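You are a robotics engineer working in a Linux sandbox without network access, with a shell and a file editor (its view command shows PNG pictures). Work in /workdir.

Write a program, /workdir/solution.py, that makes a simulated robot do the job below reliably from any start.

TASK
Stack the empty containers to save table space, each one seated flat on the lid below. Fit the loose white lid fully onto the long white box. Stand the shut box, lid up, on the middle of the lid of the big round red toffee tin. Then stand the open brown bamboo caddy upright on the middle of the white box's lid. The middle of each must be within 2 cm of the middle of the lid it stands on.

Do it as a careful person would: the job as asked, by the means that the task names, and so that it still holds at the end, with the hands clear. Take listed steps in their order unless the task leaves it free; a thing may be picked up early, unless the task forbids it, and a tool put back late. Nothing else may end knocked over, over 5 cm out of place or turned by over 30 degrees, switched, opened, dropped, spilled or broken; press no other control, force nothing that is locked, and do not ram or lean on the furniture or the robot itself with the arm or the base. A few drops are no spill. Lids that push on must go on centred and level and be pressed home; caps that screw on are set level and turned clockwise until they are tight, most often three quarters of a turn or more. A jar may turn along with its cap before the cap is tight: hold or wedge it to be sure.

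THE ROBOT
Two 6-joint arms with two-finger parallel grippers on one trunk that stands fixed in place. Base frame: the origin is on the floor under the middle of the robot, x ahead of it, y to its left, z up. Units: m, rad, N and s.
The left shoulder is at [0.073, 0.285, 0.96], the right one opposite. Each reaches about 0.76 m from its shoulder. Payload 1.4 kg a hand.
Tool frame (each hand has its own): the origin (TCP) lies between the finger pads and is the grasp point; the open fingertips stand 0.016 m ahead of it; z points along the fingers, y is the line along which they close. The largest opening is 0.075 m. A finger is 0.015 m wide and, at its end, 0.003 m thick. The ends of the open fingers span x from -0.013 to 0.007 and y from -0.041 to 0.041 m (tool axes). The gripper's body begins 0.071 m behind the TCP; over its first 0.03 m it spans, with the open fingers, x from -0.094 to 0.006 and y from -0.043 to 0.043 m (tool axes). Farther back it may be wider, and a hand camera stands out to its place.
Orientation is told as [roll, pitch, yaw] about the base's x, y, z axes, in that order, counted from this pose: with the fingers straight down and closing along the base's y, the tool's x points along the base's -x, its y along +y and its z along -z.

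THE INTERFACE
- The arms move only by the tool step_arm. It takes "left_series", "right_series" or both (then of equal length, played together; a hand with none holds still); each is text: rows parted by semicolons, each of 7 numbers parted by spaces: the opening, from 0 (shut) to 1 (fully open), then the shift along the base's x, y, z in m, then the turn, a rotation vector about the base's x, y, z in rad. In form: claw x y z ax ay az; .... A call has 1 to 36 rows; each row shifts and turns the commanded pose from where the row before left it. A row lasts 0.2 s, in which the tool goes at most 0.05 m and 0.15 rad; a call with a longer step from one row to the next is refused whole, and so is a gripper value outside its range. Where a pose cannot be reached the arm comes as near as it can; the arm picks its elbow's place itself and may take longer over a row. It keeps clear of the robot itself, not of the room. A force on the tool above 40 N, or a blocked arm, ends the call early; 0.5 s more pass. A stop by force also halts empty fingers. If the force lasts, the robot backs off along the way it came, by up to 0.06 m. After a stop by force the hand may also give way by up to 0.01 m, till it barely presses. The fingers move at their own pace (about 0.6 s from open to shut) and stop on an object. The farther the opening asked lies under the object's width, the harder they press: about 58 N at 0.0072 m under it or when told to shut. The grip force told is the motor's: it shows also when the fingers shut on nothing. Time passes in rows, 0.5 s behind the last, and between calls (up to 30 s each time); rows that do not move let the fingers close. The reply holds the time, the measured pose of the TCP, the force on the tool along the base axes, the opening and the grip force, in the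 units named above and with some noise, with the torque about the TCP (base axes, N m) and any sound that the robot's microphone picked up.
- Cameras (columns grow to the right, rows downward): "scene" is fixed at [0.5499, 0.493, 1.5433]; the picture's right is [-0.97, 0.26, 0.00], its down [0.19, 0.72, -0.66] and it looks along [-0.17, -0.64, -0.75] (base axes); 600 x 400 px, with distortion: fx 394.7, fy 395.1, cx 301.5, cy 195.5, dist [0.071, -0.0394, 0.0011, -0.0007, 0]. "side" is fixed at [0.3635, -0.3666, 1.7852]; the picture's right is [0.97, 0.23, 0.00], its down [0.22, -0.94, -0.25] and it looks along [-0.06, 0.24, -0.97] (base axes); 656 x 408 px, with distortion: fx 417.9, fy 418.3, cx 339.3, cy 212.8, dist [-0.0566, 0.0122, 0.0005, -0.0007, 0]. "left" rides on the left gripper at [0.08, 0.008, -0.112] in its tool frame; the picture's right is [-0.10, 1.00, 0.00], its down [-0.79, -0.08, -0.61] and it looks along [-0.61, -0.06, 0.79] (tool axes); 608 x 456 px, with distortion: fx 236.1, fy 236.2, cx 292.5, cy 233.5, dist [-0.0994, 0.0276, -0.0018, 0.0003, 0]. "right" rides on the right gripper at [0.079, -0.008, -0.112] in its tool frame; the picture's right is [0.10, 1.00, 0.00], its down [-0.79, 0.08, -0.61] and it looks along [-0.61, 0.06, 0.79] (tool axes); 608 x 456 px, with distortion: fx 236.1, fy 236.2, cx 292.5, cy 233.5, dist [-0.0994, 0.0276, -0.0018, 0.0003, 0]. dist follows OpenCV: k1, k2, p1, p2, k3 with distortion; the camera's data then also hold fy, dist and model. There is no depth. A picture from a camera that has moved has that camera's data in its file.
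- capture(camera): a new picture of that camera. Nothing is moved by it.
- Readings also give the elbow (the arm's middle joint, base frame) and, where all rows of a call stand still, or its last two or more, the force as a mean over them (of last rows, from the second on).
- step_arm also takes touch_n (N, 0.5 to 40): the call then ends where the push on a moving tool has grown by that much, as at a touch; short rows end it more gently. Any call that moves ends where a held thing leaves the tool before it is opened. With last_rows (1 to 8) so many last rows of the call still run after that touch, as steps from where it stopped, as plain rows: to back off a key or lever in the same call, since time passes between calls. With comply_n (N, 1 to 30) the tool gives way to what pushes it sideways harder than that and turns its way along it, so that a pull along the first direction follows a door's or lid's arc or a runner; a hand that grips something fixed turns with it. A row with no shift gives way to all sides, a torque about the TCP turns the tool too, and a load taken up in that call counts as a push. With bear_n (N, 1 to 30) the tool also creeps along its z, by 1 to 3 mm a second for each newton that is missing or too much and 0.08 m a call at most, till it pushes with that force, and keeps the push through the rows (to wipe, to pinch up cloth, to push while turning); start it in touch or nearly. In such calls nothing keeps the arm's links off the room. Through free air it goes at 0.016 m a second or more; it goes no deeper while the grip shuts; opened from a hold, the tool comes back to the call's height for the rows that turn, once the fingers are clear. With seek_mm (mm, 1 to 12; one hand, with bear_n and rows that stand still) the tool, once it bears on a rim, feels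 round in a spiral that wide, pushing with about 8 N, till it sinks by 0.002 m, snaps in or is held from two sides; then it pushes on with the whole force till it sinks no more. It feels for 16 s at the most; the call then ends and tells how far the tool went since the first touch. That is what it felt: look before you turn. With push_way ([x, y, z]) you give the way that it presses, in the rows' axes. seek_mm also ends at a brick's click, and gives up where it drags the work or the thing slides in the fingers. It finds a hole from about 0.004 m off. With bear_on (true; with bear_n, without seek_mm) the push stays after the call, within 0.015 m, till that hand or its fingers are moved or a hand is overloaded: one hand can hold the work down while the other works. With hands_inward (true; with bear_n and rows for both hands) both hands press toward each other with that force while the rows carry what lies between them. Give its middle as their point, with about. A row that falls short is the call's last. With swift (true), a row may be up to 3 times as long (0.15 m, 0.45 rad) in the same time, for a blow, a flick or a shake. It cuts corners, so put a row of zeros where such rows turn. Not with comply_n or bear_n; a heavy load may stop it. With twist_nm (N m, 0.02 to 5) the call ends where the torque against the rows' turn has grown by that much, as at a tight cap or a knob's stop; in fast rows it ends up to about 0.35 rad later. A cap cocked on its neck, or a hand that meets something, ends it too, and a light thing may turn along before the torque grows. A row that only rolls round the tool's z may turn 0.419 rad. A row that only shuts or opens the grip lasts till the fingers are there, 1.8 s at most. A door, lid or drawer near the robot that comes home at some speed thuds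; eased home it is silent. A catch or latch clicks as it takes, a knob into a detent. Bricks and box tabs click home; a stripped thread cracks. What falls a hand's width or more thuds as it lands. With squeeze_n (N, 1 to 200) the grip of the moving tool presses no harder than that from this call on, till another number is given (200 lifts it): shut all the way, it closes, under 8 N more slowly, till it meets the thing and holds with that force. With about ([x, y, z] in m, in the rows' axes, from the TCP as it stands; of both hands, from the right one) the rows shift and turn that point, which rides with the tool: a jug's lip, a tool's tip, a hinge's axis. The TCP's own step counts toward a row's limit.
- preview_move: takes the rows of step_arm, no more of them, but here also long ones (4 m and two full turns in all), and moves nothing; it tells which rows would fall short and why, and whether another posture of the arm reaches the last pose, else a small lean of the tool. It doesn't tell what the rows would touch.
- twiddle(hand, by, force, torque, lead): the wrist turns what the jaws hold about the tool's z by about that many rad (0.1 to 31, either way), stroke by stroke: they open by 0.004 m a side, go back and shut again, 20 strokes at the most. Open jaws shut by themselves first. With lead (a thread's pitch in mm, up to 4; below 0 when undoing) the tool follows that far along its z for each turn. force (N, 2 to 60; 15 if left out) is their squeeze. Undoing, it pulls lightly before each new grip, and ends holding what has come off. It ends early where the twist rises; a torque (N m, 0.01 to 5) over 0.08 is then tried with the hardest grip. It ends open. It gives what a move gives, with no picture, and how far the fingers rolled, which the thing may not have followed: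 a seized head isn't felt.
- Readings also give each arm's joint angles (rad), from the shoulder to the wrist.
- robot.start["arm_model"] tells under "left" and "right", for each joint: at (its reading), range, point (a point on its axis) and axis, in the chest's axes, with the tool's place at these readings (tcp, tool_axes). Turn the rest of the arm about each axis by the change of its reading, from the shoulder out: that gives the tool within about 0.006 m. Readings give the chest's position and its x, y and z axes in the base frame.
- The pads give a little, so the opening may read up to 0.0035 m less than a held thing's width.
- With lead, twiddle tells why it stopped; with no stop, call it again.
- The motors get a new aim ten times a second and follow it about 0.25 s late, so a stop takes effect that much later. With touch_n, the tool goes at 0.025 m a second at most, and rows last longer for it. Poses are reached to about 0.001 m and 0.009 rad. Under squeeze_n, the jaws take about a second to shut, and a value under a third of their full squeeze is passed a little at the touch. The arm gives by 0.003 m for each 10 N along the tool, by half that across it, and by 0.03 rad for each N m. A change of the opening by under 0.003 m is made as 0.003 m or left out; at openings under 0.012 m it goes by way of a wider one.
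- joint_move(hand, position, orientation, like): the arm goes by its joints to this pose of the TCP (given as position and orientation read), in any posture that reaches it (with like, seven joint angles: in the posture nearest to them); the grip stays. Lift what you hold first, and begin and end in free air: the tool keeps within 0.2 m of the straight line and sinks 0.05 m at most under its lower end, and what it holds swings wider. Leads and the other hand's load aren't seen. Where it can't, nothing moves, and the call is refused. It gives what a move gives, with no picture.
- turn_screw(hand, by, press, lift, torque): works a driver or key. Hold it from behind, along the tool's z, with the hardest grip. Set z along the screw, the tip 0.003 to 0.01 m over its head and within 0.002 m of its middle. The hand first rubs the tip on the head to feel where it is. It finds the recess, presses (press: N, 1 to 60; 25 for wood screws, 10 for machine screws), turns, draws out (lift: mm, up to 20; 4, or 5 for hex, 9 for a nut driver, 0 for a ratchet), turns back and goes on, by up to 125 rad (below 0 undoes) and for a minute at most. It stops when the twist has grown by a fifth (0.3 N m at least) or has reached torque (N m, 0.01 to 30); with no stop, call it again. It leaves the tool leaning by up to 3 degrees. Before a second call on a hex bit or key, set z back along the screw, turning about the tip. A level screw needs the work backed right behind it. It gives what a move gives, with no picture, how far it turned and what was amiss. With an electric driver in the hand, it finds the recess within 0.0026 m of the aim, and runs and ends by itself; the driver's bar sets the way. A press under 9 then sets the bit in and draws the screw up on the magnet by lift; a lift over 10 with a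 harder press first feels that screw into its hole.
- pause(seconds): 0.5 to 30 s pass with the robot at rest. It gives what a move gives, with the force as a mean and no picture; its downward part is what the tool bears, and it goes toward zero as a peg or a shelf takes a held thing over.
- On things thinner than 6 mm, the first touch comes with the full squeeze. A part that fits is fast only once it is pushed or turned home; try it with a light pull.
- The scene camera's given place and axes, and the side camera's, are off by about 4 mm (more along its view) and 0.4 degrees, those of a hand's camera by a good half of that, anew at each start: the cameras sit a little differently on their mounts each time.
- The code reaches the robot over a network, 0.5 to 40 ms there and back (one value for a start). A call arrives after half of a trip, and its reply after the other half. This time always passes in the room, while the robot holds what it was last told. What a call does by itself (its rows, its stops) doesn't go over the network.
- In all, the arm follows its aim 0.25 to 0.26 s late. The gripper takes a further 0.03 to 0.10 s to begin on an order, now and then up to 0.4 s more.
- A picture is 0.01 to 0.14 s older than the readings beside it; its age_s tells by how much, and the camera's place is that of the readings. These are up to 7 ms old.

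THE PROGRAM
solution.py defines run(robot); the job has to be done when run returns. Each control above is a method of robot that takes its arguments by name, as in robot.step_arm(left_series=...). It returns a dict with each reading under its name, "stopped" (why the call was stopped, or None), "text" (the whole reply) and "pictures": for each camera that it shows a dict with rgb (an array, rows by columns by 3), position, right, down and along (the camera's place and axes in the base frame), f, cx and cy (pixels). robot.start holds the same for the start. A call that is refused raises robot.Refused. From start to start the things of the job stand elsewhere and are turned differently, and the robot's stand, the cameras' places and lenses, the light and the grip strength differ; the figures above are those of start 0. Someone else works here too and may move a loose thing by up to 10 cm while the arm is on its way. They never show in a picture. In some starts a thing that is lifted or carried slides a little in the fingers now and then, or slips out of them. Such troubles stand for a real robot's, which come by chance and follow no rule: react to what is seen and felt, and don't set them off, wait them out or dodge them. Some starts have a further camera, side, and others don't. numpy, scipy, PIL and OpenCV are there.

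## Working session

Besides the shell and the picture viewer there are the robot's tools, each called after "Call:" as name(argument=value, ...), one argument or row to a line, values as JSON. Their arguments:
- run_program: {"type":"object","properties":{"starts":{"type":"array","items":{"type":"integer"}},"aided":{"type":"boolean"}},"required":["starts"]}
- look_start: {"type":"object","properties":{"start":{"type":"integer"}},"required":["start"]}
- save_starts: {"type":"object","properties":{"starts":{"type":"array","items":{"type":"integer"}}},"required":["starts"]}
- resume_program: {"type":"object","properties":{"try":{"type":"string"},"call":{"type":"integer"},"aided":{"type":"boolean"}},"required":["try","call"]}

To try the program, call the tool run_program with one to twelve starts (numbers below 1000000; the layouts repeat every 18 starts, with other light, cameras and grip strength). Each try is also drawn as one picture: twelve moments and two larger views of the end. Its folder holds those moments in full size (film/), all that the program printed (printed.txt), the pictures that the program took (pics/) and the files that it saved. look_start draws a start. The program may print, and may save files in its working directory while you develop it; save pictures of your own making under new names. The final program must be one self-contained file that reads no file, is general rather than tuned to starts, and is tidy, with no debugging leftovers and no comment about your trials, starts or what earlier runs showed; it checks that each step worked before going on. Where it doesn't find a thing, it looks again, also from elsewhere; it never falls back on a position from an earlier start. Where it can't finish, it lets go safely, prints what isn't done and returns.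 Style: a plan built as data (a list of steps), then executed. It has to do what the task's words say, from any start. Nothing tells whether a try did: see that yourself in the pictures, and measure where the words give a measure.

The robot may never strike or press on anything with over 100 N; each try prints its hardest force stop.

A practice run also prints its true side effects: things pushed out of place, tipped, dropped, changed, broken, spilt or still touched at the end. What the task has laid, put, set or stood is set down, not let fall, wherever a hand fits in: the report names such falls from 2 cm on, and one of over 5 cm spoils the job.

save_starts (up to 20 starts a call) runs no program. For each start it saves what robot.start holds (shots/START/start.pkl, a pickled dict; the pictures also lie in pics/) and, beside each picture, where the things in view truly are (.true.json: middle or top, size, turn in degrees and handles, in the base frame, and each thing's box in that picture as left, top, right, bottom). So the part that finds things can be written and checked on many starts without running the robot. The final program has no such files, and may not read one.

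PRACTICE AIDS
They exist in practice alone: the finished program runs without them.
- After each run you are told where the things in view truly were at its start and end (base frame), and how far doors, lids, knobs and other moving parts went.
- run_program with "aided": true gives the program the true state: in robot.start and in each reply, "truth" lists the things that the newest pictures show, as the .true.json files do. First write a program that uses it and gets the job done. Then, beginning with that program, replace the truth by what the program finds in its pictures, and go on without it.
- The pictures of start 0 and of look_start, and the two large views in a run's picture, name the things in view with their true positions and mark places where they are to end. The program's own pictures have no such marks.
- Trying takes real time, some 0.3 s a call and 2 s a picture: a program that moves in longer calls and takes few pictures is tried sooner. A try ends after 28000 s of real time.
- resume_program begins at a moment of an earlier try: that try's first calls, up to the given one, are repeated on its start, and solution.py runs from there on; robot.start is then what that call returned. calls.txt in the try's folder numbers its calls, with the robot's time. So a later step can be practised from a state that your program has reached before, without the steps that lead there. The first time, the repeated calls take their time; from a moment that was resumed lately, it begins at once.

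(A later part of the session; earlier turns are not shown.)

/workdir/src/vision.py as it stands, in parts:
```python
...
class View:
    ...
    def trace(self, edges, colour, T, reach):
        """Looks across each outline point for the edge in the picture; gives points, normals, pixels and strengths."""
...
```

```bash
cd /workdir && cat > tr.sh <<'E'
#!/bin/bash
# short trace: only decisions
grep -v '    mv\| survey \|match \|shift\|grip\| hold\| locate ' runs/$1/trace.txt | cut -c1-${2:-200}
E
chmod +x tr.sh; ./tr.sh 019_start1; ./tr.sh 019_start3; echo; ./tr.sh 019_start4 260; sed -n '/LETGO.*out of reach/,/PLAN caddy/p' runs/019_start4/trace.txt | grep -v '    mv' | cut -c1-170
```

```text
  5.1 SURVEY None {'tin': '[546.8  -1.1 748. ] y6.1 t0.1', 'caddy': '[509.1 250.1 746.2] y-4.6 t0.3', 'box': '[ 504.8 -245.5  749.8] y90.4 t0.1', 'lid': '[ 364.3 -182.   750.1] y89.6 t0.1'}
  5.1 PLAN lid right lean 0 y0.000 [ 364.3 -182.   750.1] y89.6 t0.0 -> [ 504.8 -245.5  844.8] y90.4 t0.0 margins 0.97 [0.38, 0.57]
 52.3 !! ['heard: snap'] None
 53.4   lower True z 803.9
 53.4 HOOK True depth vs first look 16.1
 59.5 PLAN shut box right lean 35 y0.000 [ 518.  -239.7  753. ] y92.7 t0.0 -> [546.7  -1.  862. ] y31.6 t0.0 margins 0.43 [0.42, 0.52]
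 92.7   lower True z 857.1
102.9   TRI shut box [ 4.   2.9 -1.5] y29.4 t0.1 TRUE [ 6.  4. 35.] [-38. 248.  -2.]
102.9 INSPECT {'shut box': '[ 4.   2.9 -1.5] y29.4 t0.1'} TRUE [ 6.  4. 35.] [-38. 248.  -2.]
102.9 PLAN caddy left lean 55 y0.043 [509.1 250.1 746.2] y-4.6 t0.0 -> [553.5   1.  920.3] y-31.2 t0.0 margins 0.57 [0.47, 0.65]
134.6   TRI caddy [15.1  0.1 89.3] y25.7 t0.2 TRUE [ 6.  4. 35.] [ 12.   2. 161.]
137.2   TRI caddy [ 3.9  3.7 84.9] y33.3 t0.1 TRUE [ 6.  4. 35.] [ -2.   5. 158.]
144.0   lower True z 1033.0
153.6   TRI caddy [11.7  0.8 56.8] y28.7 t0.3 TRUE [ 9.  1. 35.] [ 12.   2. 131.]
153.6 INSPECT {'shut box': '[ 4.   2.9 -1.5] y29.4 t0.1', 'caddy': '[11.7  0.8 56.8] y28.7 t0.3'} TRUE [ 9.  1. 35.] [ 12.   2. 131.]
156.4 END cpu 10 calls 128
  5.1 SURVEY None {'tin': '[554.   48.  748.7] y-9.7 t0.1', 'caddy': '[426.3 255.6 748.2] y-7.1 t0.1', 'box': '[ 483.9 -218.5  746.9] y90.0 t0.1', 'lid': '[ 374.2 -131.6  748.9] y89.4 t0.1'}
  5.1 PLAN lid right lean 0 y0.000 [ 374.2 -131.6  748.9] y89.4 t0.0 -> [ 483.9 -218.5  841.9] y90.0 t0.0 margins 0.89 [0.43, 0.62]
 47.4 !! ['heard: snap'] None
 48.5   lower True z 802.0
 48.5 HOOK True depth vs first look 13.5
 54.5 PLAN shut box right lean 40 y0.000 [ 484.9 -212.   751.1] y88.8 t0.0 -> [553.9  48.  862.7] y35.2 t0.0 margins 0.56 [0.31, 0.4]
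 89.2   lower True z 859.7
100.3   TRI shut box [ 2.8  1.3 -2.2] y35.7 t0.0 TRUE [ 4.  3. 35.] [-127.  208.   -2.]
100.3 INSPECT {'shut box': '[ 2.8  1.3 -2.2] y35.7 t0.0'} TRUE [ 4.  3. 35.] [-127.  208.   -2.]
100.3 PLAN caddy left lean 50 y0.043 [426.3 255.6 748.2] y-37.1 t0.0 -> [556.9  49.2 915.8] y-26.8 t0.0 margins 0.56 [0.45, 0.64]
131.3   TRI caddy [ 8.3  2.2 85.5] y31.2 t0.2 TRUE [ 4.  3. 35.] [  6.   4. 157.]
132.7   TRI caddy [ 1.6  1.8 84.6] y41.5 t0.1 TRUE [ 4.  3. 35.] [  0.   3. 156.]
137.1   lower True z 1018.6
146.7   TRI caddy [ 2.8  0.6 56.3] y33.3 t0.2 TRUE [ 5.  2. 35.] [  3.   2. 131.]
146.7 INSPECT {'shut box': '[ 2.8  1.3 -2.2] y35.7 t0.0', 'caddy': '[ 2.8  0.6 56.3] y33.3 t0.2'} TRUE [ 5.  2. 35.] [  3.   2. 131.]
149.7 END cpu 10 calls 119

  5.5 SURVEY None {'tin': '[585.3 -53.4 747.7] y-8.4 t0.0', 'caddy': '[377.1 129.3 749.2] y-0.7 t0.1', 'box': '[ 564.6 -348.4  749. ] y90.7 t0.2', 'lid': '[ 402.9 -234.2  748.7] y89.4 t0.1'}
  5.5 PLAN lid right lean 0 y0.000 [ 402.9 -234.2  748.7] y89.4 t0.0 -> [ 564.6 -348.4  844. ] y90.7 t0.0 margins 0.81 [0.12, 0.25]
 48.0   lower True z 825.7
 48.0 HOOK False depth vs first look -6.2
 74.5   lower True z 804.8
 74.5 HOOK True depth vs first look 14.3
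 75.5 !! ['heard: snap'] None
 85.6 PLAN shut box right lean 30 y0.000 [ 584.  -341.6  754.7] y85.3 t0.0 -> [585.3 -53.4 861.7] y25.2 t0.0 margins 0.01 [0.12, 0.22]
 98.8 LETGO <run_path>.Setback: the shut box is out of reach
104.4   TRI shut box [ 5.8 -1.5 -0.1] y77.6 t0.0 TRUE [ -17. -285.  -44.] [-204.  181.   -2.]
104.4 INSPECT {'shut box': '[ 5.8 -1.5 -0.1] y77.6 t0.0'} TRUE [ -17. -285.  -44.] [-204.  181.   -2.]
104.4 SURVEY None {'tin': '[584.2 -55.1 743.7] y-0.0 t0.1', 'caddy': '[377.8 129.5 750.2] y-0.8 t0.1', 'shut box': '[590.  -56.7 822.6] y77.6 t0.1'}
104.4 PLAN caddy right lean 55 y-0.043 [377.8 129.5 750.2] y44.2 t0.0 -> [590.  -56.7 911.6] y24.7 t0.0 margins 1.31 [0.46, 0.65]
139.3   TRI caddy [-8.9 -3.  94.8] y77.3 t0.1 TRUE [ -17. -285.  -44.] [ -4.  -5. 162.]
141.1   TRI caddy [ 3.  -2.  91.9] y78.0 t0.1 TRUE [ -17. -285.  -44.] [ 11.  -5. 156.]
151.9   lower False z 989.1
151.9 LETGO <run_path>.Setback: the caddy finds no rest
165.9   lower True z 1017.1
167.9 !! ['heard: thud'] None
182.4   TRI shut box [ 5.8 -1.8 -0.3] y78.3 t0.0 TRUE [ -17. -285.  -44.] [ 61. 226. -24.]
182.4 INSPECT {'shut box': '[ 5.8 -1.8 -0.3] y78.3 t0.0'} TRUE [ -17. -285.  -44.] [ 61. 226. -24.]
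182.4 SURVEY None {'tin': '[584.1 -55.2 743. ] y-0.0 t0.1', 'caddy': '[646.4 162.8 750. ] y0.1 t0.1', 'shut box': '[589.7 -57.1 821.7] y78.3 t0.1'}
182.4 PLAN caddy left lean 65 y-0.043 [646.4 162.8 750. ] y-14.9 t0.0 -> [589.6 -57.2 910.7] y-34.0 t0.0 margins 1.16 [0.39, 0.55]
189.1 LETGO <run_path>.Setback: the caddy is not where it was
196.4   TRI shut box [ 5.8 -1.7 -0.5] y78.4 t0.0 TRUE [ -17. -285.  -44.] [ 61. 226. -24.]
196.4 INSPECT {'shut box': '[ 5.8 -1.7 -0.5] y78.4 t0.0'} TRUE [ -17. -285.  -44.] [ 61. 226. -24.]
196.4 SURVEY None {'tin': '[584.2 -55.1 743.6] y-0.0 t0.0', 'caddy': '[646.3 162.8 750. ] y0.1 t0.1', 'shut box': '[590.  -56.8 822.2] y78.4 t0.1'}
196.4 PLAN caddy left lean 65 y0.043 [646.3 162.8 750. ] y-14.9 t0.0 -> [589.9 -56.9 911.2] y-34.0 t0.0 margins 1.17 [0.39, 0.54]
202.9 LETGO <run_path>.Setback: the caddy is not where it was
209.0 END cpu 15 calls 161
 98.8 LETGO <run_path>.Setback: the shut box is out of reach
101.9   grip left 0.075 gap 0.075
104.4   grip right 0.075 gap 0.075
104.4   #19 scene survey tin g1.00 [585.2 -53.5 747.5] y-8.6 t0.0 d  TRUE [600. -50. 820.] y-90 t0
104.4   #20 side survey tin g1.00 [594.7 -58.3 749.5] y-4.1 t0.0 d  TRUE [600. -50. 820.] y-90 t0
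104.4   #21 left survey tin g0.85 [606.4 -76.1 740.2] y0.2 t2.0 d  TRUE [600. -50. 820.] y-90 t0
104.4   #22 right survey tin g0.84 [625.  -50.8 749. ] y-0.0 t1.7 d  TRUE [600. -50. 820.] y-90 t0
104.4   #19 scene survey caddy g0.80 [377.8 129.5 750.2] y-0.8 t0.1 d  TRUE [396. 131. 818.] y-172 t0
104.4   #20 side survey caddy g0.53 [389.7 129.1 750.1] y0.3 t0.1 d  TRUE [396. 131. 818.] y-172 t0
104.4   #21 left survey caddy g0.97 [400.8 124.7 741.8] y3.5 t1.6 d  TRUE [396. 131. 818.] y-172 t0
104.4   #19 scene survey tin g1.00 [584.2 -55.1 743.7] y-7.6 t0.1 d  TRUE [600. -50. 820.] y-90 t0
104.4   #20 side survey tin g1.00 [594.8 -58.5 747.1] y3.0 t0.0 d  TRUE [600. -50. 820.] y-90 t0
104.4   #21 left survey tin g0.86 [602.3 -71.  742.9] y-0.4 t1.6 d  TRUE [600. -50. 820.] y-90 t0
104.4   #22 right survey tin g0.85 [627.4 -47.9 747. ] y0.1 t2.0 d  TRUE [600. -50. 820.] y-90 t0
104.4   #20 side survey shut box g0.59 [600.7 -60.  826. ] y77.6 t0.0 d  TRUE [ 583. -335.  776.] y-92 t0
104.4   #21 left survey shut box g0.55 [578.7 -16.4 821.4] y69.6 t1.6 d  TRUE [ 583. -335.  776.] y-92 t0
104.4   #22 right survey shut box g0.50 [598.9 -80.2 824.6] y109.8 t2.0 d  TRUE [ 583. -335.  776.] y-92 t0
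104.4   TRI shut box [ 5.8 -1.5 -0.1] y77.6 t0.0 TRUE [ -17. -285.  -44.] [-204.  181.   -2.]
104.4 INSPECT {'shut box': '[ 5.8 -1.5 -0.1] y77.6 t0.0'} TRUE [ -17. -285.  -44.] [-204.  181.   -2.]
104.4 SURVEY None {'tin': '[584.2 -55.1 743.7] y-0.0 t0.1', 'caddy': '[377.8 129.5 750.2] y-0.8 t0.1', 'shut box': '[590.  -56.7 822.6] y77.6 t0.1'}
104.4 PLAN caddy right lean 55 y-0.043 [377.8 129.5 750.2] y44.2 t0.0 -> [590.  -56.7 911.6] y24.7 t0.0 margins 1.31 [0.46, 0.65]
```

```bash
cd /workdir && sed -n '/PLAN caddy/,/END/p' runs/019_start1/trace.txt | cut -c1-170 | tail -52; echo; sed -n '/LETGO.*no rest/,/thud/p' runs/019_start4/trace.txt | cut -c1-170; echo;  sed -n '/ box g/,/HOOK False/p' runs/019_start4/trace.txt | sed -n '/locate box/,/HOOK/p' | head -28| cut -c1-170
```

```text
117.2     mv l c94 [512.8 290.9 920.4] err [-0.7 -0.1 -1.5] f [-6.1  0.3  0.4] 
117.2   #27 left locate caddy g0.72 [516.9 242.4 757.6] y-5.1 t3.0 d [-0.1  0.1 -0.8] TRUE [512. 248. 818.] y90 t0
119.4     mv l c96 [513.2 291.2 892.3] err [-0.6  0.1  0.2] f [-1.1  0.   2.1] 
120.4     mv l c97 [513.7 290.4 888. ] err [-0.1 -0.7  0.9] f [-3.5  0.6  2.6] 
121.8   grip left 0 gap 0.0065
123.5     mv l c99 [511.3 291.3 902.8] err [-2.4  0.5 -5.3] f [-0.6  0.  -3.9] 
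123.5   #28 left match caddy g0.60 [508.2 241.  774. ] y-4.5 t3.3 d [-4.4 -2.3  1.7] TRUE [508. 247. 834.] y90 t3
123.5   hold caddy [108.3 -46.5  72.4] [ 1.5 56.3 -0.6] gap 0.0065
127.3     mv l c101 [ 510.8  291.6 1056.8] err [-0.5  0.3  0.1] f [-0.4 -0.3 -4. ] 
132.2     mv l c102 [ 575.2   38.8 1057.2] err [-0.3  0.9 -2.1] f [-6.2  3.  -2.2] 
132.2   #29 left match caddy g0.34 [552.    0.  921.6] y-31.3 t2.2 d [-0.3 -2.8 -4.1] TRUE [562.   3. 982.] y66 t5
132.2   hold caddy [110.9 -49.1  75.7] [ 2.7 57.6 -1.5] gap 0.0053
134.6     mv r c104 [ 358.7 -116.2 1086. ] err [-2.9  0.2 -4. ] f [-2.2 -2.6 -2.3] 
134.6   #30 scene locate tin g0.49 [548.    0.6 751.6] y-0.1 t0.1 d [-1.5  2.7 -2.1] TRUE [550.   0. 820.] y-90 t0
134.6   #31 side locate tin g0.34 [552.7   4.6 753.6] y-0.0 t0.0 d [ 3.2  6.6 -0.1] TRUE [550.   0. 820.] y-90 t0
134.6   #32 right locate tin g0.82 [570.4  13.9 747. ] y-0.8 t2.9 d [20.9 16.  -6.8] TRUE [550.   0. 820.] y-90 t0
134.6   #30 scene locate caddy g0.85 [563.6  -1.2 918.9] y25.7 t0.3 d [11.8 -4.6  0.8] TRUE [562.   2. 981.] y66 t5
134.6   #31 side locate caddy g0.00 [557.1   9.4 920.1] y29.4 t0.1 d [ 0.1  1.9 -0.1] TRUE [562.   2. 981.] y66 t5
134.6   #32 right locate caddy g0.70 [573.2  15.5 918.7] y29.4 t3.0 d [ 7.1 -2.4  5.2] TRUE [562.   2. 981.] y66 t5
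134.6   TRI caddy [15.1  0.1 89.3] y25.7 t0.2 TRUE [ 6.  4. 35.] [ 12.   2. 161.]
136.5     mv l c108 [ 558.9   40.5 1053. ] err [-0.3 -0.6 -3.3] f [ 5.8 -2.8  1.3] 
137.2     mv l c109 [ 560.    41.8 1055.8] err [ 0.8  0.7 -0.5] f [ 8.5 -4.3  2. ] 
137.2   #33 left match caddy g0.41 [541.9   4.9 917.3] y-31.9 t3.2 d [-0.3  0.2 -1.6] TRUE [548.   5. 978.] y65 t7
137.2   hold caddy [112.4 -49.2  76.2] [ 2.7 60.7 -1.2] gap 0.0053
137.2   #34 scene locate tin g0.51 [547.2   0.8 749.3] y-0.4 t0.2 d [-0.8  0.2 -2.4] TRUE [550.   0. 820.] y-90 t0
137.2   #35 side locate tin g0.00 [553.3   3.5 751.6] y-0.1 t0.0 d [ 5.3  2.9 -0. ] TRUE [550.   0. 820.] y-90 t0
137.2   #36 right locate tin g0.80 [570.7  14.2 746.7] y-0.9 t2.9 d [22.6 13.6 -5. ] TRUE [550.   0. 820.] y-90 t0
137.2   #34 scene locate caddy g0.65 [553.8   1.6 915.1] y33.3 t0.2 d [ 2.9 -2.  -0.7] TRUE [548.   5. 978.] y65 t7
137.2   #36 right locate caddy g0.53 [558.5  17.1 915.6] y29.5 t3.0 d [-7.9 -0.7  2.4] TRUE [548.   5. 978.] y65 t7
137.2   TRI caddy [ 3.9  3.7 84.9] y33.3 t0.1 TRUE [ 6.  4. 35.] [ -2.   5. 158.]
139.6     mv l c114 [ 553.9   45.6 1034.9] err [-0.5 -0.8  4.3] f [ 8.2 -3.9  1.9] 
140.5     mv l c115 [ 554.2   45.9 1033.9] err [-0.2 -0.5  3.3] f [-1.5  0.7  0.8] 
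141.2     mv l c116 [ 554.2   46.1 1033.7] err [-0.2 -0.3  3.1] f [-4.4  2.1 -1.8] 
142.0     mv l c117 [ 554.3   46.1 1033.4] err [-0.1 -0.3  2.8] f [-1.  -1.1  3.2] 
142.9     mv l c118 [ 555.    46.9 1033.2] err [0.7 0.8 2.8] f [ 0.1 -1.2  2.9] T
144.0     mv l c119 [ 556.4   45.6 1033. ] err [ 2.1 -0.5  5.6] f [-1.6 -1.3  2.6] T
144.0   lower True z 1033.0
144.7     mv l c120 [ 556.1   44.5 1033.2] err [-0.3 -1.1  0.2] f [ 0.4 -0.8  2.5] 
146.0   grip left 0.04 gap 0.0404
148.6     mv l c122 [ 557.9   44.7 1071.9] err [ 1.5  0.1 -0.5] f [-3.   1.9 -2.2] 
150.3     mv l c123 [ 520.9   67.2 1097.4] err [1.6 0.5 2.6] f [ 3.2 -2.7  1.4] 
153.6     mv l c124 [ 298.1  302.3 1016.8] err [-1.9  2.3 -3.2] f [ 4.  -1.3  3.5] 
153.6   #37 scene locate tin g0.61 [546.3   0.8 746.7] y-2.5 t0.2 d [-0.8 -0.  -2.5] TRUE [550.   0. 820.] y-90 t0
153.6   #38 side locate tin g0.54 [553.9   2.1 748.3] y-3.5 t0.1 d [ 6.7  1.2 -1. ] TRUE [550.   0. 820.] y-90 t0
153.6   #39 right locate tin g0.78 [571.1  14.4 746.4] y-0.9 t3.0 d [23.9 13.5 -2.9] TRUE [550.   0. 820.] y-90 t0
153.6   #37 scene locate caddy g0.99 [557.6   1.3 878.6] y28.7 t0.3 d [ 7.6 -2.5  0.3] TRUE [562.   2. 951.] y74 t0
153.6   #38 side locate caddy g0.99 [564.8   1.5 876.7] y30.2 t0.1 d [ 6.7 -3.4 -3.1] TRUE [562.   2. 951.] y74 t0
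153.6   #39 right locate caddy g0.99 [575.4  15.9 886.6] y31.3 t2.9 d [ 7.1 -1.9  8.6] TRUE [562.   2. 951.] y74 t0
153.6   TRI caddy [11.7  0.8 56.8] y28.7 t0.3 TRUE [ 9.  1. 35.] [ 12.   2. 131.]
153.6 INSPECT {'shut box': '[ 4.   2.9 -1.5] y29.4 t0.1', 'caddy': '[11.7  0.8 56.8] y28.7 t0.3'} TRUE [ 9.  1. 35.] [ 12.   2. 131.]
156.4     mv r c128 [ 299.2 -299.5 1024. ] err [-0.8  0.5  4. ] f [3.3 1.6 2.7] 
156.4 END cpu 10 calls 128

151.9 LETGO <run_path>.Setback: the caddy finds no rest
156.1     mv r c124 [ 616.1  -97.1 1017.4] err [ 1.  -0.5 -1.7] f [-3.6 -2.5 -4.6] 
159.4     mv r c125 [ 494.8   21.  1018.9] err [ 79.4 -79.6   4.8] f [ 4.5  2.6 -0.2] 
160.3     mv r c126 [ 494.3   20.8 1016.9] err [ 78.9 -79.8 116.3] f [ 1.3 -1.  -1.8] 
161.4     mv r c127 [ 494.3   20.7 1017.1] err [ 78.9 -79.9 116.5] f [3.6 1.  0.1] 
162.5     mv r c128 [ 494.3   20.7 1017.1] err [ 78.9 -79.9 116.5] f [ 4.4  1.5 -0.1] 
163.7     mv r c129 [ 494.3   20.7 1017.1] err [ 78.9 -79.9 116.5] f [ 3.3  2.1 -0.6] 
164.6     mv r c130 [ 494.3   20.7 1017.1] err [0. 0. 3.] f [ 3.9  2.1 -0.3] T
165.9     mv r c131 [ 494.3   20.7 1017.1] err [-0.  0.  6.] f [ 3.7  2.  -0.5] T
165.9   lower True z 1017.1
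166.6     mv r c132 [ 493.2   20.1 1017.3] err [-1.1 -0.6  0.2] f [ 0.  -1.5 -4.5] 
167.9 !! ['heard: thud'] None

 27.9   #8 right locate box g0.76 [ 570.9 -349.6  751.5] y-93.1 t0.9 d [ 6.4 -1.2  2. ] TRUE [ 570. -340.  776.] y-90 t0
 30.7     mv r c21 [ 558.8 -335.6  848.7] err [ 0.1 -1.5  0.6] f [-10.1   0.5  -1.1] 
 30.7   #9 right match lid g0.63 [ 563.5 -334.8  831.9] y88.8 t16.7 d [ 0.1 -0.4  0.6] TRUE [ 562. -332.  839.] y-89 t13
 30.7   hold lid [ 1.  -0.6 17.4] [ 2.2  0.9 -0.3] gap 0.0643
 30.7   #9 right match box g0.44 [ 570.3 -343.6  751.4] y87.1 t1.2 d [-0.7  5.9 -0.1] TRUE [ 570. -340.  776.] y-90 t0
 31.5     mv r c23 [ 557.4 -329.2  847.5] err [-0.2 -0.1 -0.1] f [-10.5   0.4  -0.5] 
 31.5   #10 right match lid g0.61 [ 562. -328.  831.] y88.9 t17.2 d [ 0.1 -0.   0.3] TRUE [ 560. -327.  838.] y-89 t14
 31.5   hold lid [ 1.  -0.8 17.1] [ 2.7  0.7 -0.2] gap 0.0643
 31.5   #10 right match box g0.46 [ 570.3 -341.1  751.2] y87.4 t1.5 d [ 0.   2.5 -0.3] TRUE [ 570. -340.  776.] y-90 t0
 33.1     mv r c25 [ 555.8 -348.6  841.1] err [-0.5 -0.8 -0.7] f [-2.1  0.4  0.7] 
 34.4     mv r c26 [ 557.8 -346.9  826. ] err [ 1.1  0.7 -0.8] f [ 1.2 -0.4  2.9] 
 35.3     mv r c27 [ 555.8 -347.9  822.8] err [-0.9 -0.3 -4. ] f [ 1.5 -0.6 -0.5] 
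 36.2     mv r c28 [ 554.5 -347.2  823.8] err [-2.2  0.4 -3. ] f [ 0.1  0.5 -3.1] 
 36.9     mv r c29 [ 556.5 -348.7  825.5] err [-0.2 -1.1 -1.3] f [-0.9 -0.8 -1.4] 
 38.0     mv r c30 [ 558.1 -341.9  828.9] err [ 1.1 -1.3  2. ] f [ 0.6 -0.3 -1.6] T
 39.1     mv r c31 [ 559.3 -338.5  827.8] err [ 1.4 -0.4  3.1] f [-2.6 -1.   1.6] T
 40.2     mv r c32 [ 559.1 -335.7  825.1] err [ 0.3 -0.5  3.1] f [-4.9  0.9  0.4] T
 41.4     mv r c33 [ 562.  -334.8  823.6] err [ 1.6 -0.7  3.8] f [-4.4 -0.3  0.6] T
 42.3     mv r c34 [ 566.9 -334.6  823.6] err [ 0.5 -0.2  3.2] f [-10.7   0.    1. ] T
 43.8     mv r c35 [ 571.3 -335.4  824.6] err [ 1.4 -0.8  5.5] f [-7.1 -0.2 -0.7] T
 45.3     mv r c36 [ 575.3 -336.3  822.3] err [ 1.7 -1.6  4.9] f [-6.2 -0.2 -0.4] T
 46.9     mv r c37 [ 581.2 -331.6  824.3] err [5.6 3.2 9.8] f [-11.5   1.2   2.2] T
 48.0     mv r c38 [ 583.4 -332.7  825.7] err [ 2.2 -1.1  4.4] f [ 9.3  0.2 -1.5] T
 48.0   lower True z 825.7
 48.0   #11 right match lid g0.67 [ 584.1 -334.1  809.9] y88.2 t2.1 d [-0.3 -0.7  1.3] TRUE [ 580. -338.  813.] y-90 t1
 48.0   hold lid [ 1.7 -0.5 15.8] [ 1.4  1.1 -0.5] gap 0.0655
 48.0 HOOK False depth vs first look -6.2
 53.1   #12 right locate box g0.72 [ 577.  -346.   751.4] y85.6 t0.9 d [ 6.   3.6 -0.1] TRUE [ 576. -339.  776.] y-92 t0
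```

```bash
cd /workdir && ls && cat src/task.py
```

```text
an1.py
an2.py
an3.py
base_exp.py
build.sh
c1.py
c2.py
c3.py
chk.py
data.py
e1.py
e2.py
e3.py
e4.py
e5.py
e6.py
e7.py
fing.py
k2.py
k3.py
kin.py
kin2.py
kin_explore.py
lib.py
mont.py
pics
runs
s1.py
s2.py
s3.py
s4.py
s5.py
s6.py
shots
solution.py
src
start0
sub.py
summ.py
t1.py
t2.py
t3.py
t4.py
t5.py
t6.py
tr.py
tr.sh
view
vv.py


Handling = namedtuple("Handling", "grips opening clearance squeeze gaps")
HANDLING = {
    LID: Handling([pose([0, 0, 0.0175], tool_axes(0))], OPENING, 0.025, 20, (0.058, 0.070)),
    SHUT: Handling([pose([0, 0, 0.028], tool_axes(0, lean)) for lean in range(10, 51, 5)], OPENING, 0.054, 20, (0.056, 0.070)),
    CADDY: Handling([pose([0, y, 0.131], tool_axes(0, lean)) for lean in range(15, 71, 5) for y in (0.0435, -0.0435)],
                    0.04, 0.034, 200, (0.001, 0.014)),
}
FINGERTIPS = Handling([pose([0, 0, 0.076], tool_axes(0, lean)) for lean in (0, 10, 20)], 0.0, 0.012, None, None)
APPROACH = ((0.11, 0.03), (0.035, 0.008), (0.0, 0.0015))
HEADROOM = 0.035
HELD = [0.006, 0.002, 0.006, 0.04, 0.1, 0.04]
NEARLY_KNOWN = [0.005, 0.005, 0.002, 0.012, 0.012, 0.015]
LOOKOUTS = ((0.30, 0.30, 1.02, -45, 15), (0.24, 0.42, 1.10, -15, 10), (0.33, 0.18, 1.10, -10, 0), (0.42, 0.42, 1.05, -60, 0))
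HAND_HULL = np.array([(x, side * y, z) for side in (1, 0.5, -0.5, -1) for x, y, z in (
    (0, 0.041, 0.016), (-0.03, 0.058, -0.03), (0.007, 0.058, -0.03), (-0.094, 0.07, -0.071), (0.007, 0.07, -0.071),
    (0.1, 0.03, -0.09), (0.1, 0.03, -0.14))])
TABLE_MIDDLE = pose([0.45, 0, TABLE])
LEVELS = TABLE + np.cumsum([0, TIN.height, SHUT.height])
HOOK = ((7, 14, -2, 5, 8), (4.5, 14, -3.5, 5, 7.5), (2, 14, -5.5, 5, 7.5), (0, 14, -6, 4, 7.5),
        (0, 14, -6, -2, 7), (0, 9, -6, -3.5, 6), (0, 4.5, -6, -5.5, 5.5), (0, 0, -6, -6, 6))


class Hand(Arm):
    """An arm with its camera and with what it holds."""

    def __init__(self, robot, name):
        super().__init__(robot, name)
        self.mount, self.mount_support = None, -1
        self.load = self.hold = self.taken_from = None

    def look(self):
        """Takes a picture; the open fingers in it tell how the camera sits on the hand."""
        view = View(self.robot.capture(camera=self.name)["pictures"][self.name], RIDING)
        if self.gap > 0.07 or self.mount is None:
            tool, [(_, hits)] = fit(view, [(finger_edges(self.gap), "dark")], self.pose, [0.002] * 3 + [0.004] * 3, 0.005)
            if hits > self.mount_support:
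                self.mount, self.mount_support = inv(tool) @ view.frame, hits
        view.frame = self.pose @ self.mount
        hide_gripper(view, self.pose, self.gap)
        return view

    def park(self, lookout=LOOKOUTS[0]):
        x, y, z, yaw, lean = lookout
        self.travel(pose([x, y * SIDE[self.name], z], tool_axes(yaw * SIDE[self.name], lean)))

    def travel(self, goal):
        if np.abs(goal - self.pose).max() > 0.03:
            self.swing(goal)

    @property
    def carried(self):
        return self.pose @ self.hold

    def check_grip(self):
        narrowest, widest = HANDLING[self.load].gaps
        if not narrowest < self.gap < widest:
            raise Setback("the %s is not in the fingers" % self.load.name)

    def look_past_load(self):
        """Measures anew how the load lies in the fingers, and gives the view of what is round it."""
        self.check_grip()
        view = self.look()
        grade, T = match(view, self.load, self.carried, HELD, 0.01)
        if grade:
            self.hold = inv(self.pose) @ T
        view.hide(apply(self.carried, self.load.corners), 5)
        return view

    def bring(self, T, pace=0.004, tolerance=0.006):
        if reach_margin(self.name, T @ inv(self.hold)) < 0:
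            raise Setback("the %s cannot be brought that far" % self.load.name)
        self.reach(T @ inv(self.hold), pace, tolerance)

    def release(self):
        handling, self.load = HANDLING[self.load], None
        self.glide(self.pose)
        self.grip(handling.opening)
        self.reach(raised(self.pose, handling.clearance + 0.005))
        self.withdraw(backed(self.pose, 0.05))


def comfort(name, poses):
    """How far the worst of the poses lies within an arm's reach, a little less for a wrist that is bent sideways."""
    margin = min(reach_margin(name, T) for T in poses)
    return min(margin, 0.1 + 0.5 * margin, 0.3) - 0.03 * abs(inverse_kinematics(name, poses[0])[0][4])


def hooked(box, side, pitch, roll, end, flank, depth):
    """The lid tilted (degrees) toward a corner of the box, which it overlaps at the end and flank and in depth (mm)."""
    R = turn("x", -roll * side) @ turn("y", -pitch)
    corner = np.array([-65 - end, (31 + flank) * side, 52 - depth]) / 1000
    return box @ pose(corner - R @ [-0.0655, 0.0315 * side, 0], R)


def station(name, spot, grip, clearance, distance):
    """The pose from which a hand looks at a thing that it is to take."""
    T = backed(above(spot, clearance) @ grip, distance)
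    return within_reach(name, T) if distance else T


def triangulate(views, kind, guess):
    """Gives a thing's pose as seen from the middle of the tin's lid. A view tells little along its line of sight."""
    found = [(grade, inv(lid) @ T, (T[:3, 3] - view.eye) @ lid[:3, :3]) for view, lid in views
             for grade, T in [locate(view, kind, lid @ guess, 0.08 if kind.long else 0.15, FIXED)] if grade]
    if not found:
        return None
    best = max(found, key=lambda f: f[0])[1]
    terms = [(grade * (np.eye(3) - 0.9 * np.outer(ray, ray) / (ray @ ray)), T[:3, 3]) for grade, T, ray in found if apart(T, best) < 0.025]
    return pose(np.linalg.solve(sum(W for W, _ in terms), sum(W @ p for W, p in terms)), best[:3, :3])


class Job:
    def __init__(self, robot):
        self.robot = robot
        self.hands = {name: Hand(robot, name) for name in SIDE}
        self.fixed = [name for name in robot.start["pictures"] if name not in SIDE]
        self.places, self.stacked, self.tried = {}, {}, Counter()

    def other(self, hand):
        return next(h for h in self.hands.values() if h is not hand)

    def place(self, kind):
        if kind not in self.places:
            raise Setback("the %s is not to be found" % kind.name)
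        return self.places[kind]

    def sight(self, view, kind, guess):
        grade, T = locate(view, kind, guess)
        if not grade:
            raise Setback("the %s is not where it was" % kind.name)
        self.places[kind] = kind.turned_like(T, guess)
        return self.places[kind]

    def look_round(self, hands):
        return [View(self.robot.capture(camera=name)["pictures"][name]) for name in self.fixed] + [hand.look() for hand in hands]

    def survey(self):
        """Finds all things afresh, from one lookout after the other till none is missing."""
        views = []
        for lookout in LOOKOUTS:
            for hand in self.hands.values():
                hand.park(lookout)
                hand.grip(OPENING)
            views += self.look_round(self.hands.values())
            self.recognise(views)
            if {TIN, CADDY} <= set(self.places) and (SHUT in self.places or {BOX, LID} <= set(self.places)):
                break
        for hand in self.hands.values():
            hand.park()

    def recognise(self, views):
        def find(kind):
            found = [(grade * (1 if view.spread is FIXED else 0.8), T) for view in views
                     for grade, T in [locate(view, kind, TABLE_MIDDLE, 0.6)]
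                     if grade > kind.share + 0.1 and (TIN not in self.places or apart(T, self.places[TIN]) > 0.12)]
            if found:
                self.places[kind] = max(found, key=lambda f: f[0])[1]
            return bool(found)

        self.places = {}
        find(TIN)
        find(CADDY)
        if self.lid_is_home() and TIN in self.places:
            self.inspect(views)
        if SHUT not in self.places and find(BOX):
            find(LID)
            for hand in self.hands.values():
                hand.heard = ""
        elif SHUT not in self.places:
            find(SHUT)

    def round_tin(self, views):
        """Pairs the views that show the tin with the middle of its lid as each of them has it."""
        tin = pose(self.place(TIN)[:3, 3])
        found = [(view, TIN.turned_like(T, tin)) for view in views for grade, T in [locate(view, TIN, tin)] if grade]
        if not found:
            raise Setback("the tin is not where it was")
        self.places[TIN] = found[0][1]
        return [(view, above(T, TIN.height)) for view, T in found]

    def inspect(self, views):
        """Measures what stands on the tin. Under the caddy the box hardly shows, so it then keeps its last measure."""
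        views, box = self.round_tin(views), self.stacked.get(SHUT)
        caddy = None if box is None or CADDY in self.places else triangulate(views, CADDY, above(box, SHUT.height))
        if caddy is None:
            box = triangulate(views, SHUT, np.eye(4) if box is None else box)
        self.stacked = {kind: T for kind, T in ((SHUT, box), (CADDY, caddy)) if T is not None}
        self.places.update({kind: views[0][1] @ T for kind, T in self.stacked.items()})

    def crowding(self, kind, tool):
        """How deep the hand at a pose comes into the room round the other things."""
        points, depth = apply(tool, HAND_HULL), 0
        for other, T in self.places.items():
            if other is not kind:
                depth = max(depth, 0.015 - other.distance(apply(inv(T), points)).min())
        return depth

    def plan(self, kind, handling, courses):
        """Chooses the hand, the grip, the way round to take a thing and the course to go with it."""
        spots = [spun(upright(self.place(kind)), yaw) for yaw in range(0, 360, 180 if kind.long else 15)]
        options = []
        for (name, hand), grip in product(self.hands.items(), handling.grips):
            takings = [comfort(name, [spot @ grip, raised(spot @ grip, handling.clearance)]) - 10 * self.crowding(kind, spot @ grip)
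                       for spot in spots]
            goings = [comfort(name, [T @ grip for T in course]) for course in courses]
            for (spot, taking), (course, going) in product(zip(spots, takings), zip(courses, goings)):
                effort = 0.35 * np.arccos(-grip[2, 2]) - 0.02 * spot[:3, 0] @ course[0][:3, 0] + 0.03 * self.tried[name, id(grip)]
                options.append((min(taking, going) + 0.2 * max(taking, going) - effort, hand, grip, spot, course))
        _, hand, grip, spot, course = max(options, key=lambda option: option[0])
        if min(reach_margin(hand.name, T @ grip) for T in (spot, *course)) < 0:
            raise Setback("the %s is out of reach" % kind.name)
        self.tried[hand.name, id(grip)] += 1
        return hand, grip, spot, course

    def approach(self, kind, handling, courses):
        """Brings a hand to a thing in ever smaller moves with a look after each; begins anew if the thing was moved."""
        for _ in range(4):
            hand, grip, spot, course = self.plan(kind, handling, courses)
            self.other(hand).park()
            hand.grip(handling.opening)
            hand.swing(station(hand.name, spot, grip, handling.clearance, APPROACH[0][0]))
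            if self.close_in(hand, kind, grip, spot, handling.clearance):
                return hand, course
            hand.withdraw(raised(hand.pose, max(0, TABLE + 0.2 - hand.pose[2, 3])))
        raise Setback("the %s does not stay in its place" % kind.name)

    def close_in(self, hand, kind, grip, spot, clearance):
        for stage, (distance, tolerance) in enumerate(APPROACH):
            for attempt in range(4):
                if stage or attempt:
                    hand.glide(station(hand.name, spot, grip, clearance, distance), 0.012 if distance else 0.004)
                before, spot = spot, self.sight(hand.look(), kind, spot)
                if apart(before, spot) > (0.045, 0.02, 0.01)[stage]:
                    return False
                if apart(hand.pose, station(hand.name, spot, grip, clearance, distance)) < tolerance:
                    break
        goal = raised(above(spot, clearance) @ grip, -clearance)
        for height in np.arange(0.005, clearance - 0.01, 0.02)[::-1]:
            hand.glide(raised(goal, height))
        hand.reach(goal, 0.003, 0.002)
        return True

    def take(self, kind, courses):
        """Picks a thing up and lifts it; gives the hand and the pose at which its course begins, as that arm reckons height."""
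        handling = HANDLING[kind]
        hand, course = self.approach(kind, handling, courses)
        hand.load, hand.taken_from = kind, self.places.pop(kind)
        hand.hold = inv(hand.pose) @ hand.taken_from
        outset = raised(course[0], min(hand.taken_from[2, 3] - LEVELS, key=abs))
        hand.grip(0, squeeze_n=handling.squeeze)
        hand.check_grip()
        hand.reach(raised(hand.pose, 0.02))
        hand.look_past_load()
        hand.withdraw(raised(hand.pose, max(0, outset[2, 3] - hand.carried[2, 3])))
        hand.check_grip()
        return hand, outset

    def fit_lid(self):
        box = upright(self.place(BOX))
        hand, outset = self.take(LID, [[raised(T, 0.095), raised(T, 0.036)] for T in (box, spun(box, 180))])
        box = raised(outset, -0.095)
        for _ in range(6):
            side = np.sign((arm_base(hand.name) - box[:3, 3]) @ box[:3, 1])
            hand.bring(box @ pose([0, 0.095 * side, 0.095]), 0.012)
            before, box = box, self.sight(hand.look_past_load(), BOX, box)
            if apart(before, box) < 0.025 and self.hook_lid(hand, box, side):
                break
            if hand.hold[2, 3] > 0.026:
                raise Setback("the lid is sliding out of the fingers")
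            hand.reach(raised(hand.pose, box[2, 3] + 0.095 - hand.carried[2, 3]), 0.008)
        else:
            raise Setback("the lid does not go onto the box")
        lid = hand.carried
        hand.release()
        del self.places[BOX]
        self.sight(hand.look(), SHUT, above(lid, -0.036))

    def hook_lid(self, hand, box, side):
        """Hooks the tilted lid over a corner of the box, draws it in, levels it and lets it down."""
        for _ in range(2):
            hand.bring(hooked(box, side, 7, 14, -16, 5, -12), 0.01)
            before, (grade, box) = box, match(hand.look_past_load(), BOX, box, NEARLY_KNOWN, least=0)
            if not grade:
                return False
            if apart(before, box) < 0.005:
                break
        for depth in (-7, 8):
            hand.bring(hooked(box, side, 7, 14, 5, 5, depth), tolerance=0.0015)
        for stage in HOOK:
            hand.glide(hooked(box, side, *stage) @ inv(hand.hold), touching=True)
        hand.lower(0.022)
        hand.look_past_load()
        return (inv(box) @ hand.carried)[2, 3] < BOX.height - 0.01

    def press_lid(self):
        box = upright(self.place(SHUT))
        hand, _ = self.approach(SHUT, FINGERTIPS, [[box]])
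        start = hand.pose
        hand.lower(0.018)
        depth = 0
        try:
            while not self.lid_is_home() and hand.force[2] < 30 and depth < 0.08:
                hand.shift(-0.005)
                depth += 0.005
        finally:
            hand.shift(depth, 0.01)
        hand.withdraw(raised(start, 0.05))

    def watch(self, watcher):
        """Gives views of the stack from the fixed cameras and from a free hand, which stands off on its own side."""
        post = facing(watcher.name, pose(np.r_[self.place(TIN)[:2, 3], TABLE]))
        watcher.travel(post @ pose([-0.22, 0, 0.34], tool_axes(0, 34)))
        return self.look_round([watcher])

    def seat_on_tin(self, hand):
        return above(self.sight(hand.look_past_load(), TIN, self.places[TIN]), TIN.height)

    def seat_on_box(self, hand):
        hand.look_past_load()
        seat = above(self.stacked[SHUT], SHUT.height)
        caddy = triangulate(self.round_tin(self.watch(self.other(hand))), CADDY, above(seat, HEADROOM))
        if caddy is None:
            raise Setback("the caddy is not to be seen over the box")
        return pose((hand.carried + seat - caddy)[:3, 3])

    def stack(self, kind, base, find_seat):
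        """Stands a thing on the middle of a lid, steered by pictures that show both."""
        seat = upright(above(self.place(base), base.height))
        hand, hover = self.take(kind, [[raised(T, HEADROOM), T] for T in (facing(name, seat) for name in SIDE)])
        for _ in range(6):
            hand.bring(hover, 0.012 if apart(hover, hand.carried) > 0.03 else 0.004, 0.003)
            seat = facing(hand.name, find_seat(hand))
            hover = above(seat, HEADROOM)
            if apart(hover, hand.carried) < 0.005:
                break
        else:
            raise Setback("the %s does not come over the %s" % (kind.name, base.name))
        hand.bring(above(seat, 0.008), tolerance=0.003)
        if not hand.lower(0.03):
            raise Setback("the %s finds no rest" % kind.name)
        hand.release()
        if kind is CADDY:
            hand.park()
        self.inspect(self.watch(self.other(hand) if kind is CADDY else hand))
        if kind not in self.stacked:
            raise Setback("the %s is not to be seen on the %s" % (kind.name, base.name))

    def let_go(self):
        """Sets down whatever is held where it was taken from, and lifts the hands clear."""
        for hand in self.hands.values():
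            with suppress(Setback):
                hand.play([np.zeros(6)] * 5)
                if hand.load and hand.gap > 0.001:
                    if apart(hand.carried, hand.taken_from) > 0.02:
                        hand.reach(raised(hand.pose, 0.03), 0.01)
                        hand.glide(raised(hand.taken_from, max(0, (hand.carried - hand.taken_from)[2, 3])) @ inv(hand.hold), 0.012)
                    hand.bring(raised(hand.taken_from, 0.01), 0.008)
            with suppress(Setback):
                if hand.load and hand.gap > 0.001:
                    hand.lower(0.3)
            with suppress(Setback):
                if hand.load:
                    hand.release()
                if hand.pose[2, 3] < TABLE + 0.2:
                    hand.withdraw(raised(hand.pose, TABLE + 0.22 - hand.pose[2, 3]))

    def lid_is_on(self):
        return SHUT in self.places

    def lid_is_home(self):
        return any("snap" in hand.heard for hand in self.hands.values())

    def box_is_centred(self):
        return SHUT in self.stacked and apart(self.stacked[SHUT], np.eye(4)) < 0.014

    def caddy_is_centred(self):
        return CADDY in self.stacked and apart(self.stacked[CADDY], self.stacked[SHUT]) < 0.014


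Step = namedtuple("Step", "name act check")
PLAN = [
    Step("fit the lid onto the box", Job.fit_lid, Job.lid_is_on),
    Step("press the lid home", Job.press_lid, Job.lid_is_home),
    Step("stand the box on the tin", lambda job: job.stack(SHUT, TIN, job.seat_on_tin), Job.box_is_centred),
    Step("stand the caddy on the box", lambda job: job.stack(CADDY, SHUT, job.seat_on_box), Job.caddy_is_centred),
]


def run(robot):
    job, tries, informed = Job(robot), Counter(), False
    while True:
        step = next((step for step in PLAN if not step.check(job)), None)
        if step is None or tries[step.name] == 5:
            break
        tries[step.name] += 1
        try:
            if informed:
                step.act(job)
            else:
                job.survey()
            informed = True
        except (Setback, robot.Refused) as trouble:
            print("%s: %s" % (step.name, trouble))
            job.let_go()
            informed = False
    for hand in job.hands.values():
        hand.park()
    undone = [step.name for step in PLAN if not step.check(job)]
    print("not done: " + "; ".join(undone) if undone else "done")
```

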